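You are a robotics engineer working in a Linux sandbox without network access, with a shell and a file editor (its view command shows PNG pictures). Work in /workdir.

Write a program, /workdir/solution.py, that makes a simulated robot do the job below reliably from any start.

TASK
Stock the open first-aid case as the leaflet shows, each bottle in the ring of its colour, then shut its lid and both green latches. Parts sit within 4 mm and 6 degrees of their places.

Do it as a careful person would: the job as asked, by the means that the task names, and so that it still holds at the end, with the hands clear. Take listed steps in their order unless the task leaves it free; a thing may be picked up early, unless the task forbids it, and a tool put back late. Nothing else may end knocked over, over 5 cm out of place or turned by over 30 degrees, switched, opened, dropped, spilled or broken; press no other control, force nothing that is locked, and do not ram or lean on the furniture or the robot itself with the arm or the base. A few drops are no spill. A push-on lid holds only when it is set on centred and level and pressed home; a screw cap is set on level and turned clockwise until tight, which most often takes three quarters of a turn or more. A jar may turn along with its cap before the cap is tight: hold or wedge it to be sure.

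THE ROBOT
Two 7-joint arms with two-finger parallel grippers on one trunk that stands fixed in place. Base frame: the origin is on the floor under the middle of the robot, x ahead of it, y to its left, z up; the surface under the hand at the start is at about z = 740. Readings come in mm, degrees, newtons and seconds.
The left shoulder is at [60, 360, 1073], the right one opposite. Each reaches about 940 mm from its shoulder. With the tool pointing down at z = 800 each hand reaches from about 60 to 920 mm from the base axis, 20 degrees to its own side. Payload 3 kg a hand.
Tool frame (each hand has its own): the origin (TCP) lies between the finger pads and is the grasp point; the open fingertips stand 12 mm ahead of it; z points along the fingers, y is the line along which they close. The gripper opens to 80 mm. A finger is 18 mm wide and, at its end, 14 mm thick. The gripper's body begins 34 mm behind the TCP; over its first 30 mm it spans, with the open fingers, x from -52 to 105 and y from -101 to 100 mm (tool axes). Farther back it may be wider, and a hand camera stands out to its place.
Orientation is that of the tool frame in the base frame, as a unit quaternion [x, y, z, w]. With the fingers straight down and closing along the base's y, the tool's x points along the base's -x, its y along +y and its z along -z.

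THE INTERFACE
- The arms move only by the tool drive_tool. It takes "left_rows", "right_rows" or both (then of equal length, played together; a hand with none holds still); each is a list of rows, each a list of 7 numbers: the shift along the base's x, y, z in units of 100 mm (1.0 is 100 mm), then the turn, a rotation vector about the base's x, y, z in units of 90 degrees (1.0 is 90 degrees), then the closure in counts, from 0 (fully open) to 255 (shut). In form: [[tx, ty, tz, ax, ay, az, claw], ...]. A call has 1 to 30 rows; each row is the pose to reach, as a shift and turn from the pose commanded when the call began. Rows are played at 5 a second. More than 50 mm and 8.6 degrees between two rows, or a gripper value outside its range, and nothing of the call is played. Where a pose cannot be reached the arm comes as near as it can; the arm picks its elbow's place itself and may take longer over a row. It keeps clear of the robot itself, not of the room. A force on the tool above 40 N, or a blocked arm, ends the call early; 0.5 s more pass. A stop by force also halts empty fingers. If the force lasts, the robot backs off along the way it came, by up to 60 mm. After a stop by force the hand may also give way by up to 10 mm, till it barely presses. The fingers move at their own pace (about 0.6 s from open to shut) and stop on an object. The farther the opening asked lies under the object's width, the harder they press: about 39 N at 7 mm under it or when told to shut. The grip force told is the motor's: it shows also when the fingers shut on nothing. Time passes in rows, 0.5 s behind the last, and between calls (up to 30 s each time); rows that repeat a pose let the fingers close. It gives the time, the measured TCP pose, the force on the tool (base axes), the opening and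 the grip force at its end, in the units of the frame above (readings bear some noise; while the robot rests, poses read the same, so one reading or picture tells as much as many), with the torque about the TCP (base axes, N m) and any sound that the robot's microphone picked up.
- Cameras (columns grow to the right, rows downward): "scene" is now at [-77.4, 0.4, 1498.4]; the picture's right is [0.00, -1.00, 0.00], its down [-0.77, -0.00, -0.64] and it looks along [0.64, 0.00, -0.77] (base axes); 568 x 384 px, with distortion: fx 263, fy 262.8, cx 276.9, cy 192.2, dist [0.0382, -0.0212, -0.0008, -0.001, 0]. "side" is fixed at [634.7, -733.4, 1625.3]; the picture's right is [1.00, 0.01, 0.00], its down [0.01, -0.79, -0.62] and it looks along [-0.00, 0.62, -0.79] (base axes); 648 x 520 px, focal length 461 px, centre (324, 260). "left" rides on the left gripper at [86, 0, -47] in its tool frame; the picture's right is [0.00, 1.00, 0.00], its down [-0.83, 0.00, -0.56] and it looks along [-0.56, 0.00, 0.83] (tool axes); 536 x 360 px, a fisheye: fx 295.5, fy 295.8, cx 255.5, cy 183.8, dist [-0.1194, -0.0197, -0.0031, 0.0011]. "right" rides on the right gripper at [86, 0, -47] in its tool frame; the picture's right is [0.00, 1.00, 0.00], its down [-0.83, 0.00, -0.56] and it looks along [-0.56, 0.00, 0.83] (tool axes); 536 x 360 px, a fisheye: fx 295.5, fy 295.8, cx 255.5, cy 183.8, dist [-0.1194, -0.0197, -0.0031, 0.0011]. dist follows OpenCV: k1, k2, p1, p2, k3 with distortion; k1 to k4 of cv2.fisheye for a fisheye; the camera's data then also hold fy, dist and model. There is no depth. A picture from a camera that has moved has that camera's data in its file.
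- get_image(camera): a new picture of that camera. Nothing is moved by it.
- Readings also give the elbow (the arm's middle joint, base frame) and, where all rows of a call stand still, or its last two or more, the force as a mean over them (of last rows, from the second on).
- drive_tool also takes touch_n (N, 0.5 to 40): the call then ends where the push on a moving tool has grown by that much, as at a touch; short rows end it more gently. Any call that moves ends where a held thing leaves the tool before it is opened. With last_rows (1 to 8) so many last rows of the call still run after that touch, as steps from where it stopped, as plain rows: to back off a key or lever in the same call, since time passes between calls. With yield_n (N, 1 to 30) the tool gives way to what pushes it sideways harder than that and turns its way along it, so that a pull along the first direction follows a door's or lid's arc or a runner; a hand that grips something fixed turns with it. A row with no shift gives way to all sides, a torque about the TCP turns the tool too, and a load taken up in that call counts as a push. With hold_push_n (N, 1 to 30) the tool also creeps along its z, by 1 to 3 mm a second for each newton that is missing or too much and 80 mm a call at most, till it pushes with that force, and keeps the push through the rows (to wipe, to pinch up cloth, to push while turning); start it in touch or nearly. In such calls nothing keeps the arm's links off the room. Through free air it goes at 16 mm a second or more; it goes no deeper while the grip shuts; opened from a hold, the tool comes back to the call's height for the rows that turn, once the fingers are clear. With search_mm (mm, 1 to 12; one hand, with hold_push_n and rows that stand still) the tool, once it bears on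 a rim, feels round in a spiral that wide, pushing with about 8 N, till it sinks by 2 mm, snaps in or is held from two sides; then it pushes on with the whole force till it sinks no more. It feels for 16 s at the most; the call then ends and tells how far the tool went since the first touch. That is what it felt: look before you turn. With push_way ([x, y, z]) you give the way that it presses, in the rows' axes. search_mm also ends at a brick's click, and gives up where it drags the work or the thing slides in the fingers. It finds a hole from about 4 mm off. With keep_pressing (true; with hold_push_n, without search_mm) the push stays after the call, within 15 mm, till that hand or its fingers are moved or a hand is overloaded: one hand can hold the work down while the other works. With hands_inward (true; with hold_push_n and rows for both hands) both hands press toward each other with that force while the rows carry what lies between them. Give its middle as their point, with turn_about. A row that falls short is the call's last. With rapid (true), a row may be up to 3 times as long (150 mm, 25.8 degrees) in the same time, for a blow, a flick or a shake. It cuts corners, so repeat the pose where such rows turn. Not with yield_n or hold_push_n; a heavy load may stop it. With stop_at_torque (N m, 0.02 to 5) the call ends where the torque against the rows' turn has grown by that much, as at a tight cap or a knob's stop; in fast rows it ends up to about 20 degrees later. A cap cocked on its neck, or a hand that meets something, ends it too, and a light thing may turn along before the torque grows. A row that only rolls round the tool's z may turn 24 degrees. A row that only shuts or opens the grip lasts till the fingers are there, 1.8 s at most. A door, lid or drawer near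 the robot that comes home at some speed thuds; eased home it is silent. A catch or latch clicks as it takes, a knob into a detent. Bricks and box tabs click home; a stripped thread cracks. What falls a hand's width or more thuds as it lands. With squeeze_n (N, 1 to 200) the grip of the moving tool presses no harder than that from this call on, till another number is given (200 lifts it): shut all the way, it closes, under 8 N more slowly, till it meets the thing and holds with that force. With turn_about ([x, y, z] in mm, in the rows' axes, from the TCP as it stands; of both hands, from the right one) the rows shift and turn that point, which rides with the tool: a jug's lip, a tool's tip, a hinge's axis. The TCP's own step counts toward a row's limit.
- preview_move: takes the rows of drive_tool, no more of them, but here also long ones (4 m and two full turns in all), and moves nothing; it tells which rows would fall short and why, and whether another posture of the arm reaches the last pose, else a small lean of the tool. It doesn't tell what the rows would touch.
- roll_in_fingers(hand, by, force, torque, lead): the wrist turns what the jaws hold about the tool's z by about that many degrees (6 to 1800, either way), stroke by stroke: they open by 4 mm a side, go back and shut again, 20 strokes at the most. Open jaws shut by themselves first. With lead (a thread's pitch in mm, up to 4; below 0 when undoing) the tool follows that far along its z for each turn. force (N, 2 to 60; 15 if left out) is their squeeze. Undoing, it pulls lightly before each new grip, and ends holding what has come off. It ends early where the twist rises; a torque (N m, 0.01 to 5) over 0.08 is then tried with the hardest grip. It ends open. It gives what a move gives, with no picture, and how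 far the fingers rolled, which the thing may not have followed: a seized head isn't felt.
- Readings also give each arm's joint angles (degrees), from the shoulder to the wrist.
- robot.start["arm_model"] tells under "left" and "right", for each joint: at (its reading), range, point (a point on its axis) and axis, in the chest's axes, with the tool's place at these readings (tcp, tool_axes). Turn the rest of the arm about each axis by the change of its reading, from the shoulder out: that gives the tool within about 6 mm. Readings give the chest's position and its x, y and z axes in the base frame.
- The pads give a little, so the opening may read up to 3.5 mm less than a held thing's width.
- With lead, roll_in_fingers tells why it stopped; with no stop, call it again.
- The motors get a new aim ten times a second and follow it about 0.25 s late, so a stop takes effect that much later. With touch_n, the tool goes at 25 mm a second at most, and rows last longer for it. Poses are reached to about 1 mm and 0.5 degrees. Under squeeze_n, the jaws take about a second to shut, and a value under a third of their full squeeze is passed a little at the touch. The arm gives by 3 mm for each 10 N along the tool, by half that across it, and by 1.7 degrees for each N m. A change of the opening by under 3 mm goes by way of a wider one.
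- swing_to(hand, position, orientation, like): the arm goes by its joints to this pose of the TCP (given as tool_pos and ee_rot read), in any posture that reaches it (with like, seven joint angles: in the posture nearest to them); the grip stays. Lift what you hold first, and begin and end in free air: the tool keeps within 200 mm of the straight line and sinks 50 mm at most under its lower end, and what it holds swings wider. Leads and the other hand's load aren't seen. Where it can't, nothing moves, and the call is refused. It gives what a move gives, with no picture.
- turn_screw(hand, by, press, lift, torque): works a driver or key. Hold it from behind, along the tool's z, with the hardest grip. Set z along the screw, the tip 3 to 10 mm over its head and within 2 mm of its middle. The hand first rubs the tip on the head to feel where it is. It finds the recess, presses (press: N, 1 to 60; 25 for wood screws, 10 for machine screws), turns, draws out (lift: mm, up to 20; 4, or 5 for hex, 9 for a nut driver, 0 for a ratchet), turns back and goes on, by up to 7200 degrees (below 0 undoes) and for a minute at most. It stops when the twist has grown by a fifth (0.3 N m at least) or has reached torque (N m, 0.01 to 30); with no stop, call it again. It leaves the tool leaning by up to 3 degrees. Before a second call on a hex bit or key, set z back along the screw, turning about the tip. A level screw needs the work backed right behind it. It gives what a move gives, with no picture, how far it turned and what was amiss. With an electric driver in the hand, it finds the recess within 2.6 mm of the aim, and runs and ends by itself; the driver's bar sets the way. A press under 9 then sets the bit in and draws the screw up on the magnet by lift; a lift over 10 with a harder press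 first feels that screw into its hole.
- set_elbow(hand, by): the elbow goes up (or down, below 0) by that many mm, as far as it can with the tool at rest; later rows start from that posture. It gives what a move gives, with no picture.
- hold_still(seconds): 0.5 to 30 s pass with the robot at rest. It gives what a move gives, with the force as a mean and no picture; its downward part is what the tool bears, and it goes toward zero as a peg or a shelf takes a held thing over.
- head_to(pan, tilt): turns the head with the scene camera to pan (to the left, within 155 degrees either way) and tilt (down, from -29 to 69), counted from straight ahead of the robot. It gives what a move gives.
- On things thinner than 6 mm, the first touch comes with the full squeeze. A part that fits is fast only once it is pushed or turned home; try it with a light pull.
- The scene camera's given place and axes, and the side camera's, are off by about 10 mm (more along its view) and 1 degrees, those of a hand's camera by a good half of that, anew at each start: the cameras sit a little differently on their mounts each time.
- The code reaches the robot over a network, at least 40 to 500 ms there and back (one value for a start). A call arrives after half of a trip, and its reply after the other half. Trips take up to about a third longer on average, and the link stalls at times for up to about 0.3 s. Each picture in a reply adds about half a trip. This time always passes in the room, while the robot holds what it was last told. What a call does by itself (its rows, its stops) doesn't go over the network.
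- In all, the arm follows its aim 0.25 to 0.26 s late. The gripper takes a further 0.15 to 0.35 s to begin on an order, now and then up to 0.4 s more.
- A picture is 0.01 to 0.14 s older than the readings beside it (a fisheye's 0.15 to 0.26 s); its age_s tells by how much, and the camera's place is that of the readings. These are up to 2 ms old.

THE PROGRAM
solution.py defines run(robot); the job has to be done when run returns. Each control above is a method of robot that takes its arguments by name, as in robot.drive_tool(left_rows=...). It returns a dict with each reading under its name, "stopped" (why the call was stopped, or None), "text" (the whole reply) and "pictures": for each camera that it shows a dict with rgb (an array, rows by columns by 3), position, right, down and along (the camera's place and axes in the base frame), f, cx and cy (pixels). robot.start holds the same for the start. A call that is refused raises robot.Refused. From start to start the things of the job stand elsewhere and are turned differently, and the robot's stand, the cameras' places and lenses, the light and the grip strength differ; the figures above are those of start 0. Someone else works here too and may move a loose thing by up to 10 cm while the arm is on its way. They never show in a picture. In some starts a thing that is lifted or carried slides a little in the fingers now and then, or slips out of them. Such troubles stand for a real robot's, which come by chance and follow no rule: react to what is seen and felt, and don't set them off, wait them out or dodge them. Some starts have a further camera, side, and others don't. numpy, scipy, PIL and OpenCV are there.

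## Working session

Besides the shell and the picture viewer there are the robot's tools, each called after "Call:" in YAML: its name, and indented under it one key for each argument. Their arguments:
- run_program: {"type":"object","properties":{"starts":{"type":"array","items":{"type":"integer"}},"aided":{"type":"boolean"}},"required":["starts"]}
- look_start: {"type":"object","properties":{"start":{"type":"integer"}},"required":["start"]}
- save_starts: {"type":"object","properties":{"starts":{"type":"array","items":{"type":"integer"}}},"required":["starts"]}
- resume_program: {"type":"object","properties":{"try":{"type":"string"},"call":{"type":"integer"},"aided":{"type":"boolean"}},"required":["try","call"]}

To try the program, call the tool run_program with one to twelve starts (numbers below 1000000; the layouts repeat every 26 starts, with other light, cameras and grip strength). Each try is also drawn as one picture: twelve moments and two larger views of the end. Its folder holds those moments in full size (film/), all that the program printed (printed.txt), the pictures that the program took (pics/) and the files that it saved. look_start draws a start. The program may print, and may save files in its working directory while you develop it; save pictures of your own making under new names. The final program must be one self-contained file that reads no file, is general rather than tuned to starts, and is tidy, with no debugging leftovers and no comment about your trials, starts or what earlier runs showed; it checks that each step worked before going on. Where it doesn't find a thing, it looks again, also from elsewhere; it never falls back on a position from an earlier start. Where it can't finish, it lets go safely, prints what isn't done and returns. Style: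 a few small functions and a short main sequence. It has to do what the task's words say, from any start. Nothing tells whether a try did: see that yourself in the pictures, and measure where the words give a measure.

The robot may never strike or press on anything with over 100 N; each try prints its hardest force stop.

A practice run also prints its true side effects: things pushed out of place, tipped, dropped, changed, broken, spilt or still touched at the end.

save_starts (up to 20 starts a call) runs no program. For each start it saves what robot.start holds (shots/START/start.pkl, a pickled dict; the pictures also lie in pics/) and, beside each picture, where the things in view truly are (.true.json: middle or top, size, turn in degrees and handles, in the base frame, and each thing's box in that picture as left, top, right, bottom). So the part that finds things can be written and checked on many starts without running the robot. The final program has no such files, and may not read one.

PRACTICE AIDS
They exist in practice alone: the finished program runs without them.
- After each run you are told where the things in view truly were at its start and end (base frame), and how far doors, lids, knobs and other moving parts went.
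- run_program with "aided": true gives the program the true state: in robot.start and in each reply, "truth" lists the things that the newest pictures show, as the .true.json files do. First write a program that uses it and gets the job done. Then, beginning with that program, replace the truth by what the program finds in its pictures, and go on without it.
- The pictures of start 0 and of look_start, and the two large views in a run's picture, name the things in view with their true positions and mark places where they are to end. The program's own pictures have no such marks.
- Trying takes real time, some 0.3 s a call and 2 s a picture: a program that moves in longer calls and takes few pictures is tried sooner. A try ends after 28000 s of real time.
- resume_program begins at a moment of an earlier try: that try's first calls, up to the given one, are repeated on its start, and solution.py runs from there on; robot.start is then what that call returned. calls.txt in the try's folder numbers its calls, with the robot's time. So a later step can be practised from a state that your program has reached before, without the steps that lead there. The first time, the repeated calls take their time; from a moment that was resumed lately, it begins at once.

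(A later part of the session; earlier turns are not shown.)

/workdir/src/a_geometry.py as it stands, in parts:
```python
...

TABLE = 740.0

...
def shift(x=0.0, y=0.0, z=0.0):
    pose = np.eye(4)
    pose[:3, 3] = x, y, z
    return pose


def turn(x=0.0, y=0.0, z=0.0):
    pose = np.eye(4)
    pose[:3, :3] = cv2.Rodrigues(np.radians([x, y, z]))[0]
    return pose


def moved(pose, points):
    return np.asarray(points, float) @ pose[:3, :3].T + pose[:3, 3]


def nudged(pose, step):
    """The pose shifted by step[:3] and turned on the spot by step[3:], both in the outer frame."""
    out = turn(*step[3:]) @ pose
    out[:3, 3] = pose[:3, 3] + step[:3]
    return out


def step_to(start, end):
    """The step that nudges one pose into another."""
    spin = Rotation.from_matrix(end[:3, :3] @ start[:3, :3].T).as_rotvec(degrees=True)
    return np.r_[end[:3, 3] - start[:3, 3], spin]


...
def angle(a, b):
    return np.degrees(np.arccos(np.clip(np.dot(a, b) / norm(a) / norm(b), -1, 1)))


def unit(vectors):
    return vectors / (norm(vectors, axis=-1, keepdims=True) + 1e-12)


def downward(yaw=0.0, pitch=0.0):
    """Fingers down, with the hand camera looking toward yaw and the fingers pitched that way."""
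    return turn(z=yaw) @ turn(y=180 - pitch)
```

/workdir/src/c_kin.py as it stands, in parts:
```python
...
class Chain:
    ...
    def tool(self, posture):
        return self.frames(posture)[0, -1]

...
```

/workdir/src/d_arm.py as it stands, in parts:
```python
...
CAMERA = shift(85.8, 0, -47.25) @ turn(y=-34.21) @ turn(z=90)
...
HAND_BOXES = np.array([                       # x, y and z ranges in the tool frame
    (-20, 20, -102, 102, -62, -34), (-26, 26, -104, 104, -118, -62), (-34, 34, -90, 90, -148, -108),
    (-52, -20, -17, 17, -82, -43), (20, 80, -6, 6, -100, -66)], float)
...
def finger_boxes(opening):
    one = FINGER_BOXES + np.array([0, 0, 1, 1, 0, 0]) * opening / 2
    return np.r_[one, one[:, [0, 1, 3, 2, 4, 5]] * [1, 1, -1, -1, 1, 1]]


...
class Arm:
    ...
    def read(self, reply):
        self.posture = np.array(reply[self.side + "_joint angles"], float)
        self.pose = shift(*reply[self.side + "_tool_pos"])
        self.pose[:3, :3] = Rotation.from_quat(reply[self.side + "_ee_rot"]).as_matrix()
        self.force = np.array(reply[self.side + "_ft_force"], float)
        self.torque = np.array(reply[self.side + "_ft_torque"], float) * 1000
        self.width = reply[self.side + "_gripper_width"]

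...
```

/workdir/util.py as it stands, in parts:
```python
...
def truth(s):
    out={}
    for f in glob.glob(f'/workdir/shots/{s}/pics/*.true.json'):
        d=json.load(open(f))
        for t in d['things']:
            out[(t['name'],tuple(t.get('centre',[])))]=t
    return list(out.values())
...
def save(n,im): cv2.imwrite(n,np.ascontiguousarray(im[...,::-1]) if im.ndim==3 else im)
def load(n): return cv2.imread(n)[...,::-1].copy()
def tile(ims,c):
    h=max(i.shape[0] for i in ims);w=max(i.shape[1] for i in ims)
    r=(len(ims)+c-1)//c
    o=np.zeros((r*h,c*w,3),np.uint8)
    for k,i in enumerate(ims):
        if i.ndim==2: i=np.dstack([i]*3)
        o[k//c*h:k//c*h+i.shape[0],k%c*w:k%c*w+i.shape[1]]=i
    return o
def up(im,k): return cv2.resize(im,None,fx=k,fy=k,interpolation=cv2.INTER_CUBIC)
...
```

View /workdir/v/t.png

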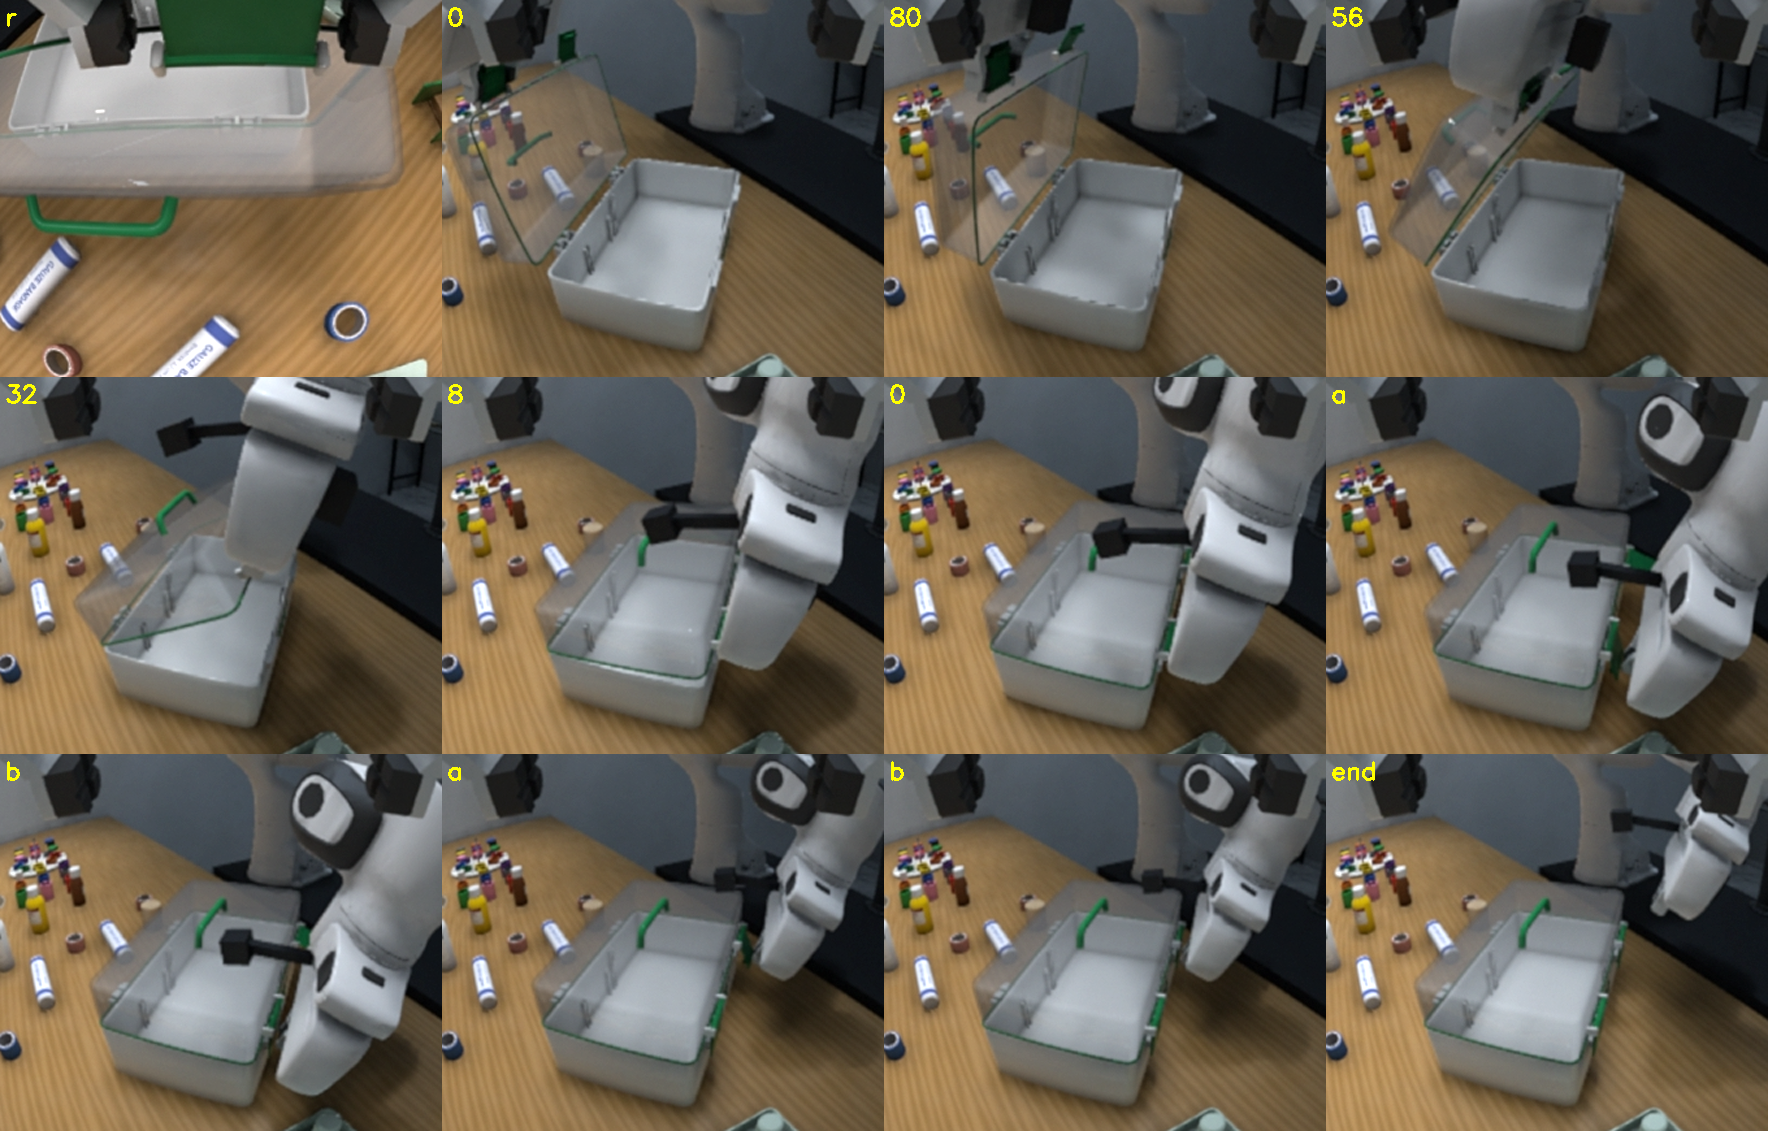

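```bash
cd /workdir && cp x.py lid_x.py
cat > src/b_parts.py <<'EOF'
# ---------------------------------------------------------------- the parts

def block(colour, x, y, heights, half_x, half_y, corner=0.0, wall=0.0):
    """An upright prism with a rounded rectangle as its outline, hollow if it has a wall."""
    return colour, (x, y, *heights, half_x, half_y, corner, wall)


def disc(colour, x, y, heights, radius, wall=0.0):
    return block(colour, x, y, heights, radius, radius, radius, wall)


def outline(half_x, half_y, corner, spacing):
    """Evenly spaced points round a rounded rectangle, and the outward normals there."""
    corner, points, normals = max(corner, 0), [], []
    centres = np.array([(1, 1), (-1, 1), (-1, -1), (1, -1), (1, 1)]) * [half_x - corner, half_y - corner]
    for quarter in range(4):
        for bend, length in ((1, corner * np.pi / 2), (0, norm(centres[quarter + 1] - centres[quarter]))):
            count = int(length / spacing + 0.9)
            shares = (np.arange(count) + 0.5) / max(count, 1)
            heading = (quarter + shares ** bend) * np.pi / 2
            normals.append(np.c_[np.cos(heading), np.sin(heading)])
            points.append(centres[quarter] + corner * normals[-1]
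                          + np.outer(shares * (1 - bend), centres[quarter + 1] - centres[quarter]))
    return np.vstack(points), np.vstack(normals)


def spread(low, high, spacing):
    return np.linspace(low, high, int(np.ceil((high - low) / spacing)) + 1)


def at_heights(points, directions, heights):
    """Rows of a point and a direction, repeated at each height."""
    directions = np.broadcast_to(directions, (len(points), 3))
    return np.vstack([np.c_[points, np.full(len(points), height), directions] for height in heights])


class Shape:
    """A rigid body made of upright prisms, with points on its skin and on its edges."""

    def __init__(self, *pieces, spacing=4.0):
        self.pieces = np.array([piece for _, piece in pieces], float)
        skins, rims, colours, self.flanks = [], [], [], []
        for colour, (x, y, low, high, half_x, half_y, corner, wall) in pieces:
            for inset, way in ((0, 1), (wall, -1))[:1 + (wall > 0)]:
                points, out = outline(half_x - inset, half_y - inset, corner - inset, spacing)
                points, out = points + (x, y), np.c_[out * way, np.zeros(len(out))]
                skins.append(at_heights(points, out, spread(low, high, spacing)))
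                rims.append(at_heights(points, np.cross(out, UP), (low, high)))
            for inset in np.arange(1, wall or min(half_x, half_y), spacing):
                points = outline(half_x - inset, half_y - inset, corner - inset, spacing)[0] + (x, y)
                skins += [at_heights(points, UP, [high]), at_heights(points, -UP, [low])]
            colours += [colour] * (sum(map(len, skins)) - len(colours))
            if high - low > 9:
                self.flanks.append((outline(half_x, half_y, corner, 0.5)[0] + (x, y), spread(low + 2, high - 2, spacing)))
        self.skin, self.normals = np.hsplit(np.vstack(skins), 2)
        self.rims, self.colours = np.vstack(rims), np.array(colours)
        self.middle = (self.skin.min(0) + self.skin.max(0)) / 2
        self.size = np.ptp(self.skin, axis=0)

    def edges(self, eye):
        """Points on the rims and on the outlines seen from the eye, and the directions of the edges there."""
        rows = [self.rims]
        for points, heights in self.flanks:
            bearings = (points - eye[:2]) @ [1, 1j]
            bearings = np.angle(bearings / bearings.mean())
            rows.append(at_heights(points[[bearings.argmin(), bearings.argmax()]], UP, heights))
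        return np.hsplit(np.vstack(rows), 2)

    def hides(self, eye, points):
        """Which of the points the shape hides from the eye."""
        hidden, rays, radius = np.zeros(len(points), bool), unit(points - eye) + 1e-9, norm(self.size) / 2
        near = norm(np.cross(rays, self.middle - eye), axis=1) < radius
        if near.any():
            rays, depths = rays[near].T[..., None], norm(points[near] - eye, axis=1)[:, None]
            x, y, low, high, half_x, half_y, corner, wall = self.pieces.T
            flat = np.hypot(rays[0], rays[1])
            closest = ((x - eye[0]) * rays[0] + (y - eye[1]) * rays[1]) / flat
            aside = (x - eye[0]) ** 2 + (y - eye[1]) ** 2 - closest ** 2
            middles = np.array([(x - eye[0]) / rays[0], (y - eye[1]) / rays[1], closest / flat])
            spans = []
            for inset in (0.05, wall - 0.05):
                chord = np.sqrt(np.maximum((np.hypot(half_x - corner, half_y - corner) + corner - inset) ** 2 - aside, 0))
                halves = np.array([(half_x - inset) / abs(rays[0]), (half_y - inset) / abs(rays[1]), chord / flat])
                spans += [(middles - halves).max(0), (middles + halves).min(0)]
            levels = (low - eye[2]) / rays[2], (high - eye[2]) / rays[2]
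            enter = np.maximum(np.maximum(spans[0], np.minimum(*levels)), 0)
            enter = np.where((wall > 0) & (enter > spans[2]) & (enter < spans[3]), spans[3], enter)
            hidden[near] = (np.minimum(np.minimum(spans[1], np.maximum(*levels)), depths - 0.5) > enter).any(1)
        return hidden


def bottle_shape(colour, radius, height):
    return Shape(disc(colour, 0, 0, (0, height - 34), radius), disc(colour, 0, 0, (height - 34, height - 27), radius / 2 + 6),
                 disc("white", 0, 0, (height - 20, height), 13))


def roll_shape(colour):
    return Shape(disc(colour, 0, 0, (0, 24), 18, 3), disc("white", 0, 0, (0, 24.5), 15, 1.7), spacing=3)


SIDES = (-1, 1)
RINGS = {"brown": (-26.7, -26, 20), "blue": (26.7, 26, 20), "yellow": (21.3, -51, 25.1), "white": (-21.3, 51, 25.1)}
CASE = Shape(
    block("white", 0, 0, (0, 75), 138.5, 83.25, 10, 2.8), block("white", 0, 0, (0, 3), 136.5, 81.25, 8),
    *[block("white", x + 3.5 * side, 78 * end, (3, top), 1.5, 3) for x, top in ((-52, 45), (34, 69))
      for side in SIDES for end in SIDES],
    *[block("white", x, 78 * end, (3, 45), 2.5, 3) for x in (-123.5, 16.5) for end in SIDES],
    *[block("white", 80 * side, -85.5, (64, 73), 20, 2.8) for side in SIDES],
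    *[block("white", 80 * side, 88, (70, 79), 17.5, 5.5) for side in SIDES])
LID = Shape(block("clear", 0, -90, (0, 59), 138.5, 83.25, 10, 2), block("clear", 0, -90, (57, 59), 138.5, 83.25, 10),
            block("green", 0, -90, (59, 83), 46, 4), spacing=6)
LID_RIM = Shape(block("green", 0, -90, (0, 1.5), 138.5, 83.25, 10, 2))
LATCH = Shape(block("green", 0, 0, (-40, 3), 22.5, 2), block("green", 0, 3.5, (-34, -31), 22.5, 3))
CARRIER = Shape(block("mint", 0, 0, (0, 3), 47, 79, 6), disc("mint", 0, 0, (3, 87), 7),
                *[disc(colour, x, y, (3, 23), radius, 2.75) for colour, (x, y, radius) in RINGS.items()])
TRAY = Shape(
    block("mint", 0, 0, (3.5, 21), 81, 79, 7, 1.8), block("mint", 0, 0, (0, 3.5), 79.5, 77.5, 6),
    disc("mint", 14, 0, (3.5, 63), 7), disc("mint", 53, 0, (3.5, 16), 22.5, 3),
    *[disc("mint", 53, 50 * end, (3.5, 46), 12.5) for end in SIDES],
    *[block("mint", x + 16.2 * side, 0, (3.5, 16), 1.2, 40) for x in (-56, -16) for side in SIDES],
    *[block("mint", x, 65.5 * end, (3.5, 16), 10, 1.2) for x in (-56, -16) for end in SIDES])
RACK = Shape(block("wood", 0, 0, (0, 6), 50, 39.5), *[block("wood", 0, y, (6, 20), 50, 3) for y in (-30, -20, 20, 30)])
GAUZE = Shape(*[disc(colour, 0, 0, (low, high), 14) for colour, low, high in (
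    ("white", -61, -55), ("blue", -55, -45), ("white", -45, 45), ("blue", 45, 55), ("white", 55, 61))])
CARTON = Shape(block("teal", 0, 0, (0, 40), 26, 71))
WIPES = Shape(block("blue", 0, 0, (0, 29), 26, 61))


class Part:
    """A thing, with the pose where it was last seen."""

    def __init__(self, name, shape, pose=None):
        self.name, self.shape, self.pose = name, shape, pose

    def hides(self, eye, points):
        inward = inv(self.pose)
        return self.shape.hides(moved(inward, eye), moved(inward, points))

    @property
    def middle(self):
        return moved(self.pose, self.shape.middle)


EOF
sed -i 's/^TABLE = 740.0/TABLE = 740.0\nUP = np.array([0.0, 0.0, 1.0])/' src/a_geometry.py
cat > src/e_view.py <<'EOF'
# ---------------------------------------------------------------- measuring in pictures

def sample(image, pixels, way=cv2.INTER_LINEAR):
    """The image's values at an array of pixels."""
    flat = pixels.reshape(-1, 2).astype(np.float32)
    grid = np.resize(flat, (len(flat) // 1000 + 1, 1000, 2)) if len(flat) else np.zeros((1, 1, 2), np.float32)
    values = cv2.remap(image, grid, None, way)
    return values.reshape(-1, *image.shape[2:])[:len(flat)].reshape(*pixels.shape[:-1], *image.shape[2:])


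class View:
    """A picture from a hand's camera."""

    def __init__(self, picture, arm):
        self.arm, self.rgb = arm, picture["rgb"].astype(np.float32)
        self.focal, self.centre = np.array([picture["f"], picture["fy"]]), np.array([picture["cx"], picture["cy"]])
        self.bulge = np.r_[1, picture["dist"]][::-1]
        axes = np.transpose([picture["right"], picture["down"], picture["along"]])
        self.tool = arm.pose.copy()
        self.tool[:3, :3] = Rotation.from_matrix(axes @ CAMERA[:3, :3].T).as_matrix()
        self.usable = np.zeros(self.rgb.shape[:2], np.float32)
        cv2.circle(self.usable[4:-4, 4:-4], (self.centre - 4).astype(int), 250, 1, -1)
        self.open = self.usable.copy()
        for box in np.r_[finger_boxes(arm.width), HAND_BOXES[:1]] + np.tile([-2.0, 2.0], 3):
            corners = self.project(moved(self.tool, list(product(*box.reshape(3, 2)))))
            cv2.fillConvexPoly(self.open, cv2.convexHull(corners.astype(np.int32)), 0)

    @property
    def eye(self):
        return (self.tool @ self.arm.mount)[:3, 3]

    def project(self, points):
        local = moved(inv(self.tool @ self.arm.mount), points)
        aside = np.hypot(local[..., 0], local[..., 1]) + 1e-9
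        slant = np.minimum(np.arctan2(aside, local[..., 2]), 1.35)
        return local[..., :2] * (slant * np.polyval(self.bulge, slant ** 2) / aside)[..., None] * self.focal + self.centre

    def sees(self, points, parts):
        seen = sample(self.open, self.project(points)) > 0.99
        for part in parts:
            seen[seen] = ~part.hides(self.eye, points[seen])
        return seen

    def edges(self, part, others):
        """The points of the part's edges that are in sight, and their directions, in the part's frame."""
        points, directions = part.shape.edges(moved(inv(part.pose), self.eye))
        seen = self.sees(moved(part.pose, points), [part, *others])
        return points[seen], directions[seen]

    def match(self, pose, edges, reach):
        """Seeks the picture's edges across a model's. Gives the model's points, how many pixels each
        moves across its edge for a step along each axis, how many it should move, and how sure that is."""
        points = moved(pose, edges[0])
        pixels = self.project(points)
        slopes = (self.project(points[:, None] + np.eye(3) * 0.01) - pixels[:, None]) / 0.01
        along = unit(np.einsum("ni,nij->nj", edges[1] @ pose[:3, :3].T, slopes))
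        across = along[:, ::-1] * [1, -1]
        offsets = np.arange(-reach - 1, reach + 1.01, 0.5)
        strips = pixels[:, None] + across[:, None] * offsets[:, None] + np.multiply.outer([-1.2, 0, 1.2], along[:, None])
        profiles = sample(self.rgb, strips, cv2.INTER_CUBIC).mean(0)
        steps = norm(profiles[:, 2:] - profiles[:, :-2], axis=2) / (profiles[:, 1:-1].mean(2) + 30)
        before, here, after = steps[:, :-2], steps[:, 1:-1], steps[:, 2:]
        places = offsets[2:-2] + np.clip((after - before) / (2 * here - before - after + 1e-6), -1, 1) / 4
        peaks = np.where((here >= before) & (here > after), here, 0)
        best = np.arange(len(points)), (np.sqrt(peaks) * np.exp(-(places / reach) ** 2)).argmax(1)
        return points, np.einsum("nij,nj->ni", slopes, across), places[best], np.minimum(peaks[best] / 0.1, 1) ** 2


def leverage(points, slopes, pivot):
    """How far edge points move in the picture for each component of a step about a pivot."""
    return np.c_[slopes, np.radians(np.cross(points - pivot, slopes))]


def robust_step(rows, misses, weights, scale, stiffness, rest):
    """The step that best cancels the misses, drawn toward rest by a stiffness matrix."""
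    step = np.zeros(rows.shape[1])
    for _ in range(5):
        weighted = rows.T * (weights / (1 + ((misses - rows @ step) / scale) ** 2))
        step = np.linalg.solve(weighted @ rows + stiffness, weighted @ misses + stiffness @ rest)
    return step


FLAT = (10, 10, 0.01, 0.005, 0.005, 5)
FREE = (5, 5, 5, 3, 3, 3)


def refine(part, views, others, freedom=FLAT, axes=np.eye(3), reaches=(6, 4, 3, 2, 1.5, 1.5)):
    """Moves the part till its edges lie on those in the pictures. Freedom tells how readily it shifts
    along and turns about each of the axes. Gives the share of its edges that were found."""
    both = np.kron(np.eye(2), axes)
    stiffness = both @ np.diag(np.power(freedom, -2.0)) @ both.T
    centring = shift(*part.shape.middle)
    first = part.pose @ centring
    for index, reach in enumerate(reaches):
        if index % 2 == 0:
            edges = [view.edges(part, others) for view in views]
        points, slopes, misses, weights = map(np.concatenate, zip(
            *[view.match(part.pose, seen, reach) for view, seen in zip(views, edges)]))
        centred = part.pose @ centring
        step = robust_step(leverage(points, slopes, part.middle), misses, weights, reach / 3, stiffness,
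                           step_to(centred, first))
        part.pose = nudged(centred, step) @ inv(centring)
    return (weights * (abs(misses) < 0.9)).sum() / (len(weights) + 5)


def calibrate(views, parts, reaches):
    """Finds how the cameras sit on their hands, together with the places of parts seen from many sides."""
    arms = list(dict.fromkeys(view.arm for view in views))
    stiffness = np.diag(np.power(np.r_[np.tile((3, 3, 5, 0.3, 0.3, 0.3), len(arms)), np.tile(FLAT, len(parts))], -2.0))
    for reach in reaches:
        found = []
        for view, (index, part) in product(views, enumerate(parts)):
            points, slopes, misses, weights = view.match(part.pose, view.edges(part, parts[:1]), reach)
            rows = np.zeros((len(points), len(arms) + len(parts), 6))
            rows[:, arms.index(view.arm)] = -leverage(points, slopes, view.eye) @ np.kron(np.eye(2), view.tool[:3, :3])
            rows[:, len(arms) + index] = leverage(points, slopes, part.pose[:3, 3])
            found.append((rows.reshape(len(points), len(stiffness)), misses, weights))
        rows, misses, weights = map(np.concatenate, zip(*found))
        steps = robust_step(rows, misses, weights, reach / 3, stiffness, np.zeros(len(stiffness))).reshape(-1, 6)
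        for arm, step in zip(arms, steps):
            arm.mount = nudged(arm.mount, step)
        for part, step in zip(parts, steps[len(arms):]):
            part.pose = nudged(part.pose, step)
    return (weights * (abs(misses) < 0.9)).mean()


EOF
cat > dev.py <<'EOF'
import sys,time,types
from util import *
np.set_printoptions(suppress=True,precision=2,linewidth=200)
for f in sorted(glob.glob('/workdir/src/*.py')): exec(compile(open(f).read(),f,'exec'))
class FakeArm:
    def __init__(s,side): s.side=side;s.mount=CAMERA.copy();s.width=80;s.wood=None
def views_of(S,arms=None):
    P=pickle.load(open(f'/workdir/data/{S}.pkl','rb'));arms=arms or {h:FakeArm(h) for h in('left','right')};V=[]
    for c in P:
        if c['side'] in arms:
            A=arms[c['side']];A.pose=c['tool'];v=View(c,A);v.tag=c['tag'];V.append(v)
    return V,arms
def tpose(t):
    T=shift(*t['centre'][:2],t['foot_top_z'][0])@turn(z=t['yaw'])
    if 'case' in t['name']: T=T@shift(y=-2.5)
    if 'gauze' in t['name']: T=shift(*t['centre'])@turn(z=t['yaw'])@turn(x=90)
    return T
def draw(v,parts,k=2,others=None,crop=False,gain=1.3):
    im=np.clip(up(v.rgb,k)*gain,0,255).astype(np.uint8);U=[]
    for p in parts:
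        u=v.project(moved(p.pose,v.edges(p,[o for o in (others or parts) if o is not p])[0]));U.append(u)
        for q in u: cv2.circle(im,tuple(np.round((q+.5)*k-.5).astype(int)),0 if k<3 else 1,(255,0,0),-1)
    if crop:
        u=np.vstack(U)
        if not len(u): return im[:10,:10]
        lo=np.maximum(u.min(0)*k-20,0).astype(int);hi=(u.max(0)*k+20).astype(int);im=im[lo[1]:hi[1],lo[0]:hi[0]]
    return im[::-1,::-1].copy()
EOF
cat > t.py <<'EOF'
from dev import *
out={}
for S in range(27):
    t0=time.time();V,arms=views_of(S);T=tpose([t for t in truth(S) if 'case' in t['name']][0])
    case=Part('case',CASE,nudged(T,[4,-3,0,0,0,2]))
    sup=calibrate([v for v in V if v.tag=='case'],[case],(12,10,8,6,5,4,3,2,2,1.5,1.5))
    print(S,round(sup,2),step_to(T,case.pose)[[0,1,5]],*[step_to(CAMERA,a.mount) for a in arms.values()],round(time.time()-t0,1))
    out[S]=({h:a.mount for h,a in arms.items()},case.pose)
pickle.dump(out,open('cal.pkl','wb'))
EOF
python t.py
```

```text
0 0.76 [ 0.12 -0.32 -0.04] [-0.76 -2.53 -7.25 -0.24  0.38  0.17] [ 4.25 -0.11 -6.47 -0.27  0.39 -0.46] 2.0
1 0.65 [ 0.01  0.52 -0.53] [-11.22   1.17   5.01   0.64   0.8    0.37] [-14.52   5.6    9.99  -0.13   0.45   0.67] 1.5
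2 0.75 [-0.6  -0.51 -0.21] [ 2.73  3.49 -7.53 -0.45  0.19  0.16] [-2.86 -0.71 -3.81 -0.34  0.27  0.02] 1.3
3 0.7 [ 0.54 -0.15  0.77] [-4.72 -0.69 -3.78  0.18  0.62 -0.43] [ 0.64  0.6  -8.09 -0.14  0.44 -0.41] 1.4
4 0.64 [0.51 0.7  0.63] [-1.35 -3.02  0.98 -0.14  0.78 -0.94] [-9.1  -4.52 -0.59  0.96  0.37  0.37] 0.9
5 0.74 [ 0.27  0.74 -0.01] [ 2.61 -3.54 -8.3   0.2   0.85 -0.2 ] [ -6.73  -2.29 -10.18  -1.18   0.48   0.03] 1.1
6 0.69 [ 0.47 -0.03  0.99] [-6.56 -3.34  2.97 -0.88  0.08 -0.68] [-7.74 -6.35  2.77  0.68  0.27 -0.91] 1.1
7 0.81 [0.02 0.05 0.02] [-14.64   1.54  12.55  -0.44   0.26   0.27] [-8.95 -2.21  2.97 -0.24  0.47  0.81] 1.1
8 0.76 [-0.29  0.51  0.62] [-3.82  1.87 -2.01  0.36 -0.06 -0.47] [-1.45  1.73 -8.45  0.16  0.36 -0.65] 1.0
9 0.67 [-0.98  0.07 -0.37] [-3.12 -0.35 -1.6  -0.34  0.82 -0.33] [-6.11 -1.41  3.3  -1.1   0.24 -0.07] 0.9
10 0.69 [-0.34 -0.48 -0.46] [-6.73 -1.28 -5.81 -0.5  -0.09 -0.13] [-6.91 -0.09 -1.56 -0.17  0.47  0.3 ] 1.1
11 0.68 [0.69 0.56 0.36] [-2.45  0.15 -8.77 -0.54  0.52 -0.14] [-1.5   7.24 -2.69  0.27  1.02 -0.39] 1.1
12 0.77 [-0.19  0.1  -0.81] [  3.74   1.59 -12.91  -0.18  -0.06  -0.29] [ 4.1   1.21  1.43 -0.11  0.26  0.02] 1.4
13 0.73 [-0.    0.09  0.22] [-2.12 -5.6  -8.05 -0.02  0.17 -0.02] [  6.27   0.79 -12.12  -0.55   0.51  -0.32] 1.4
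14 0.55 [ 0.58 -0.07  1.06] [-5.83 -4.33 15.89  0.52  0.31 -0.79] [-12.8    1.03   7.85  -0.23   0.6   -1.53] 1.0
15 0.75 [-0.62 -0.51  0.44] [-4.22  0.77 -3.57  0.02 -0.02 -1.03] [-6.39 -2.58 -2.06 -0.31  0.7  -0.66] 1.1
16 0.77 [0.86 0.26 0.51] [-4.56 -8.29 -6.82 -0.21  0.68  0.42] [-5.82 -0.49 -4.07  1.01 -0.24 -0.83] 1.0
17 0.65 [-0.04 -0.34  0.23] [-14.29   0.31  -0.22  -0.28   0.41  -0.32] [-2.8   3.06 -1.03  0.26  0.07  0.01] 1.0
18 0.64 [-0.11  0.16 -0.77] [-6.23  2.04  8.25 -1.11  0.35  0.17] [-2.71 -0.07 -0.44 -0.66  0.73  0.89] 0.9
19 0.74 [-0.27  1.04 -0.64] [-3.39 -7.82  3.74  0.3  -0.27  0.54] [-1.76  1.32 -7.53 -0.22  0.43  0.11] 1.2
20 0.71 [-0.46 -0.22  0.78] [-9.57  0.79 -2.96  0.19  1.07  0.65] [ 0.27  1.96 -8.94  0.17  0.59 -0.41] 1.2
21 0.79 [ 0.43 -0.5   0.39] [-7.75 -1.07 -3.67 -0.09  0.61 -1.14] [-2.29  2.3  -4.93 -0.23  0.38 -0.84] 1.0
22 0.76 [-0.3   0.39 -0.7 ] [ 2.09  6.   -7.16  0.44  0.17  0.51] [ 3.07  2.02  1.33 -0.57 -0.12  0.54] 1.1
23 0.69 [-0.19  0.71 -0.7 ] [-1.18 -2.33 -0.18 -0.26  0.6   0.46] [ 0.49  4.44  1.35 -0.18  0.56  0.04] 0.8
24 0.61 [-0.75  0.38 -1.15] [-3.89 -1.18 -2.17 -0.08  1.13  0.68] [  2.64   0.65 -13.16  -0.56   0.91   1.05] 0.8
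25 0.67 [-0.48 -0.49  0.1 ] [-3.1   0.83  2.62  0.09  0.5   0.08] [-0.15 -1.49 -4.44 -0.46  0.07  0.58] 0.8
26 0.68 [ 0.15  0.01 -0.06] [-8.68  1.73 11.85 -0.7   0.29 -0.54] [-5.98 -7.36  2.33 -0.28  0.76 -0.14] 1.0
```

```bash
cd /workdir && cat >> dev.py <<'EOF'
SH={'first-aid case':CASE,'low divider':Shape(block('green',0,0,(0,42),79,1.5)),'tall divider':Shape(block('green',0,0,(0,68),79,1.5)),
 'chest syrup carton':CARTON,'blue wipes pack':WIPES,'spirit bottle':bottle_shape('white',21.5,116),'lotion bottle':bottle_shape('yellow',21.5,98),
 'saline bottle':bottle_shape('blue',16.5,96),'iodine bottle':bottle_shape('brown',16.5,88),'bottle carrier':CARRIER,'sleeved gauze bandage':GAUZE,
 'pink strapping roll':roll_shape('pink'),'blue strapping roll':roll_shape('blue')}
def true_parts(S):
    ps=[Part(t['name'],SH[t['name']],tpose(t)) for t in truth(S)];ps.sort(key=lambda p:list(SH).index(p.name));return ps
EOF
cat > t.py <<'EOF'
from dev import *
out={};cal=pickle.load(open('cal.pkl','rb'))
for S in range(27):
    t0=time.time();V,arms=views_of(S);ps=true_parts(S);T=[p.pose for p in ps]
    for h in arms: arms[h].mount=cal[S][0][h]
    sup=calibrate(V,ps,(6,5,4,3,2,2,1.5,1.5))
    E=np.array([step_to(a,p.pose) for a,p in zip(T,ps)])
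    print(S,len(ps),round(sup,2),E[0][[0,1,5]],E[:,:2].mean(0),abs(E[:,:2]).max().round(1),*[step_to(CAMERA,a.mount) for a in arms.values()],round(time.time()-t0,1),flush=True)
    out[S]=({h:a.mount for h,a in arms.items()},[(p.name,p.pose) for p in ps])
pickle.dump(out,open('cal2.pkl','wb'))
save('v/t.png',tile([draw(v,ps) for v in (V[1],V[3],V[5],V[9])],2))
EOF
OMP_NUM_THREADS=1 OPENBLAS_NUM_THREADS=1 python t.py
```

```text
0 16 0.75 [ 0.16 -0.33 -0.3 ] [0.1  0.05] 1.8 [ 1.34 -2.04 -5.87 -0.32  0.02  0.41] [ 4.99  2.28 -5.88 -0.11  0.23 -0.1 ] 5.7
1 16 0.68 [0.11 0.58 0.03] [0.22 0.13] 1.8 [-9.48  0.41  6.44  0.85  0.44 -0.15] [-11.26   4.32  12.     0.01  -0.12   0.1 ] 5.6
2 16 0.75 [-0.49 -0.58 -0.25] [-0.   -0.02] 1.8 [ 4.38  3.79 -5.96 -0.42 -0.16  0.22] [-2.64  0.64 -3.49 -0.21  0.17  0.18] 4.9
3 16 0.7 [ 0.61 -0.07  0.12] [ 0.09 -0.25] 1.7 [-1.28  0.23 -1.47 -0.1  -0.    0.2 ] [ 1.79  1.55 -6.84 -0.39  0.19  0.19] 5.1
4 16 0.7 [ 0.49  0.65 -0.3 ] [0.02 0.58] 2.4 [ 0.59  0.19  1.84 -0.23  0.46 -0.02] [-7.78 -3.27  0.33  0.62  0.12  1.28] 4.9
5 16 0.77 [0.33 0.79 0.24] [0.13 0.13] 1.4 [ 4.67 -2.1  -6.91  0.5   0.47 -0.3 ] [-4.48 -1.79 -8.2  -0.96  0.03 -0.17] 5.8
6 16 0.7 [ 0.61 -0.    0.17] [-0.24 -0.01] 2.2 [-5.4  -0.24  3.89 -0.94 -0.16  0.21] [-7.26 -4.66  2.51  0.47  0.19 -0.11] 7.1
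7 16 0.79 [0.08 0.06 0.23] [-0.   -0.28] 1.8 [-13.78   0.93  13.07  -0.41   0.09   0.05] [-8.09 -1.29  3.66  0.01  0.29  0.68] 6.1
8 16 0.78 [-0.29  0.39  0.3 ] [0.66 0.07] 1.5 [-3.26  3.28 -1.36  0.35 -0.2  -0.09] [-0.52  2.69 -7.06  0.09  0.12 -0.28] 6.6
9 16 0.69 [-0.89  0.12 -0.14] [-0.44 -0.27] 2.5 [-0.7  -2.33 -1.44 -0.49  0.47 -0.59] [-5.16 -0.62  4.21 -0.82  0.02 -0.25] 7.6
10 16 0.69 [-0.3  -0.48 -0.53] [-0.23 -0.38] 2.6 [-6.58 -0.1  -5.81 -0.37 -0.14  0.01] [-4.1   1.17  0.24 -0.05 -0.04  0.48] 8.9
11 16 0.72 [0.6  0.68 0.31] [0.08 0.21] 2.2 [ 0.95  1.1  -8.11 -0.45  0.03 -0.03] [ 1.19  6.12 -0.74  0.11  0.52 -0.37] 11.3
12 16 0.77 [-0.12  0.12 -0.5 ] [ 0.54 -0.87] 2.8 [  3.95   0.94 -12.48  -0.08  -0.14  -0.6 ] [ 6.4   1.81  3.51  0.17 -0.2  -0.24] 13.5
13 16 0.73 [0.11 0.17 0.31] [-0.41  0.09] 3.4 [ 0.   -5.35 -6.6   0.03 -0.21 -0.03] [  7.25   1.46 -11.73  -0.4    0.32  -0.37] 10.6
14 16 0.61 [ 0.7  -0.19 -0.49] [0.2  0.57] 2.8 [-5.91 -0.92 14.93  0.12  0.35  0.68] [-11.62   4.55   8.69  -0.6    0.34  -0.01] 11.8
15 16 0.74 [-0.55 -0.5  -0.12] [-0.69 -0.06] 2.8 [-2.66  1.7  -2.29 -0.18 -0.35 -0.48] [-5.   -1.67 -0.81 -0.47  0.43 -0.19] 9.6
16 16 0.76 [0.89 0.21 0.01] [ 0.35 -0.53] 2.0 [-1.93 -5.61 -5.55 -0.13  0.23  0.96] [-4.04 -0.52 -2.47  0.72 -0.59 -0.36] 11.6
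17 16 0.69 [-0.15 -0.29  0.21] [-0.58 -0.21] 2.8 [-10.58   0.56   0.51  -0.26  -0.11  -0.3 ] [-0.52  2.75  0.82  0.21 -0.35  0.01] 10.9
18 16 0.68 [-0.04  0.09 -0.15] [-0.1  -0.27] 2.3 [-4.57  3.    9.27 -0.62  0.05 -0.29] [-0.12 -0.85  0.71 -0.45  0.31  0.4 ] 10.0
19 16 0.75 [-0.15  1.04 -0.17] [0.31 0.23] 2.1 [-3.26 -7.92  3.87  0.55 -0.33  0.13] [ 1.65 -0.18 -5.34 -0.17 -0.16 -0.38] 13.2
20 16 0.73 [-0.35 -0.22  0.43] [-0.29 -0.19] 2.1 [-8.91 -0.48 -3.02 -0.2   0.94  0.96] [ 2.81  3.52 -6.91  0.18  0.09 -0.04] 9.1
21 16 0.77 [ 0.47 -0.46 -0.11] [ 0.05 -0.48] 1.3 [-5.    0.42 -2.08 -0.18  0.13 -0.62] [ 0.75  3.7  -2.75 -0.33 -0.17 -0.33] 8.3
22 16 0.77 [-0.29  0.43 -0.3 ] [0.35 0.41] 2.0 [ 3.34  6.4  -6.39  0.74 -0.04  0.15] [ 4.36  1.91  2.66 -0.35 -0.39  0.21] 9.1
23 16 0.71 [-0.01  0.71 -0.47] [0.35 0.42] 2.2 [ 1.39 -1.15  1.39  0.06  0.15  0.29] [ 3.31  5.07  3.13  0.01  0.08 -0.06] 8.9
24 16 0.65 [-0.58  0.5   0.05] [-0.04 -0.09] 3.7 [-1.   -2.91 -0.42  0.35  0.63 -0.39] [  5.29  -0.76 -12.11  -0.09   0.51   0.03] 9.6
25 16 0.69 [-0.38 -0.49  0.34] [-0.62 -0.7 ] 2.3 [-0.95  1.08  4.14  0.25  0.08 -0.11] [ 1.24 -2.   -3.49 -0.34 -0.19  0.3 ] 17.1
26 16 0.68 [ 0.18  0.01 -0.3 ] [0.13 0.61] 3.6 [-6.19  2.92 12.78 -0.68 -0.1  -0.25] [-3.82 -5.58  3.58 -0.15  0.38  0.11] 13.4
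```

View /workdir/v/t.png

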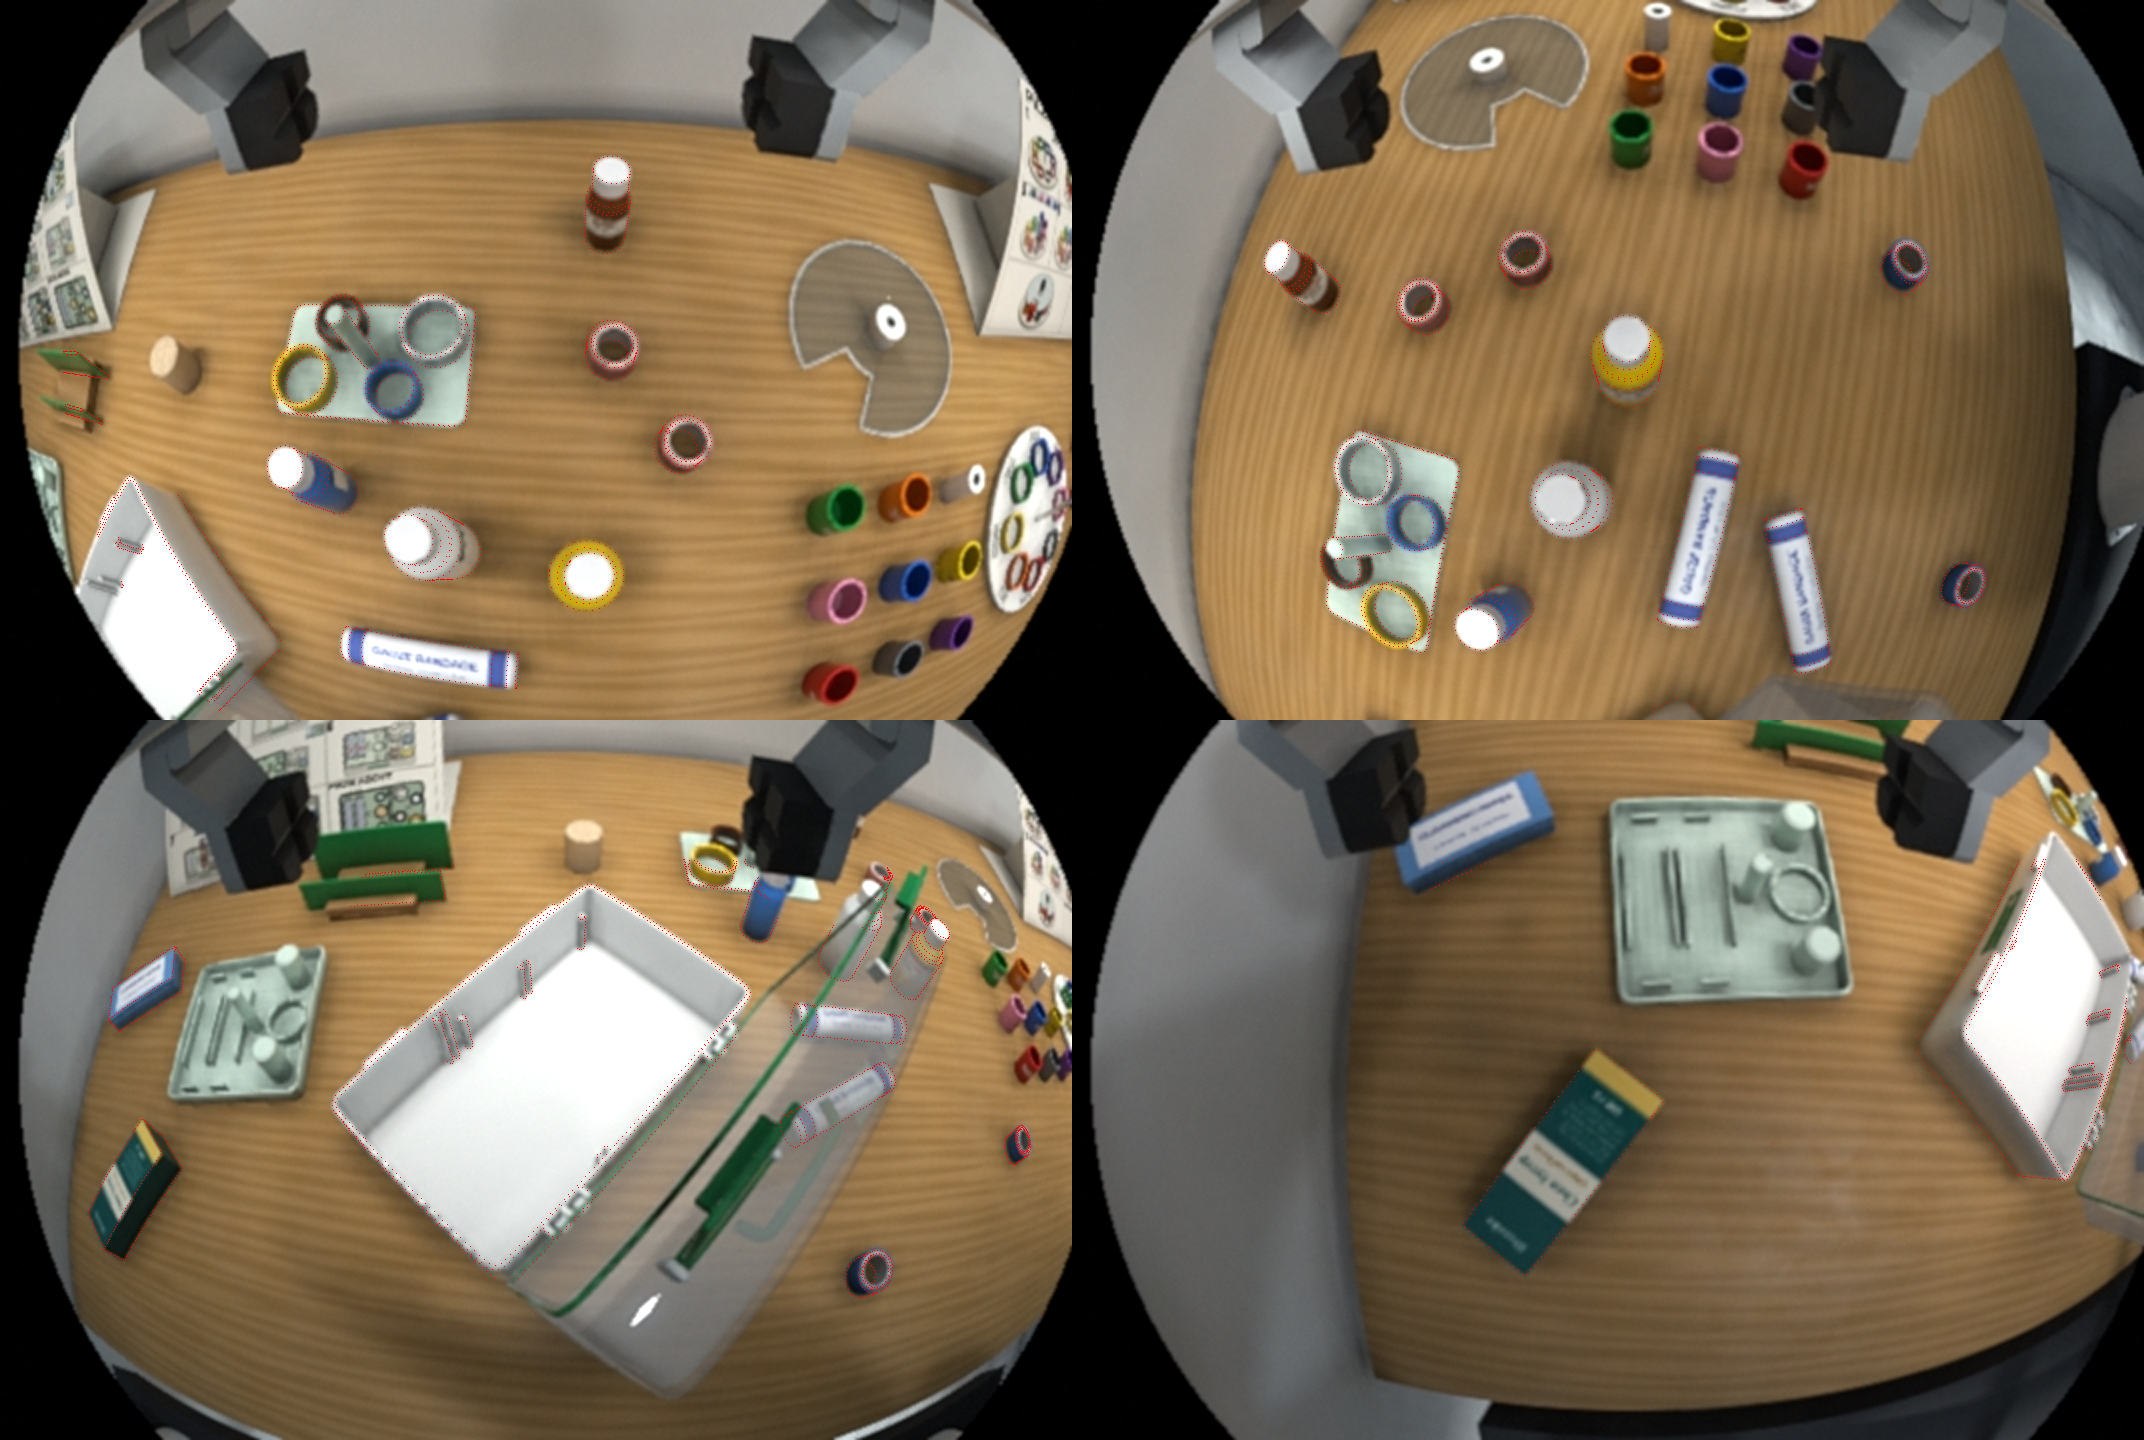

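```bash
cd /workdir && echo 'import os;os.environ["OMP_NUM_THREADS"]=os.environ["OPENBLAS_NUM_THREADS"]="1"' | cat - dev.py > d2 && mv d2 dev.py && cat >> dev.py <<'EOF'
def world(S,f='cal2.pkl'):
    cal=pickle.load(open('/workdir/'+f,'rb'))[S];V,arms=views_of(S)
    for h in arms: arms[h].mount=cal[0][h]
    return V,arms,[Part(n,SH[n],T) for n,T in cal[1]]
EOF
cat > t.py <<'EOF'
from dev import *
ims=[]
for S,h in ((7,'left'),(21,'right'),(12,'left')):
    V,arms,ps=world(S);V=[v for v in V if v.arm.side==h];v=V[0]
    m=np.mean([v.rgb for v in V],0);k=5;im=(up(m/255,k).clip(0,1)**.5*290).clip(0,255).astype(np.uint8)
    F=Part('f',Shape(*[block('d',0,s*47,(-7,12),9,7) for s in SIDES],spacing=1),v.tool)
    for q in v.project(moved(F.pose,F.shape.edges(arms[h].mount[:3,3])[0])): cv2.circle(im,tuple(np.round((q+.5)*k-.5).astype(int)),1,(255,0,0),-1)
    ims+= [im[250*k:,40*k:200*k],im[250*k:,310*k:470*k]]
save('v/t.png',tile(ims,2))
EOF
python t.py
```

```text
(no output)
```

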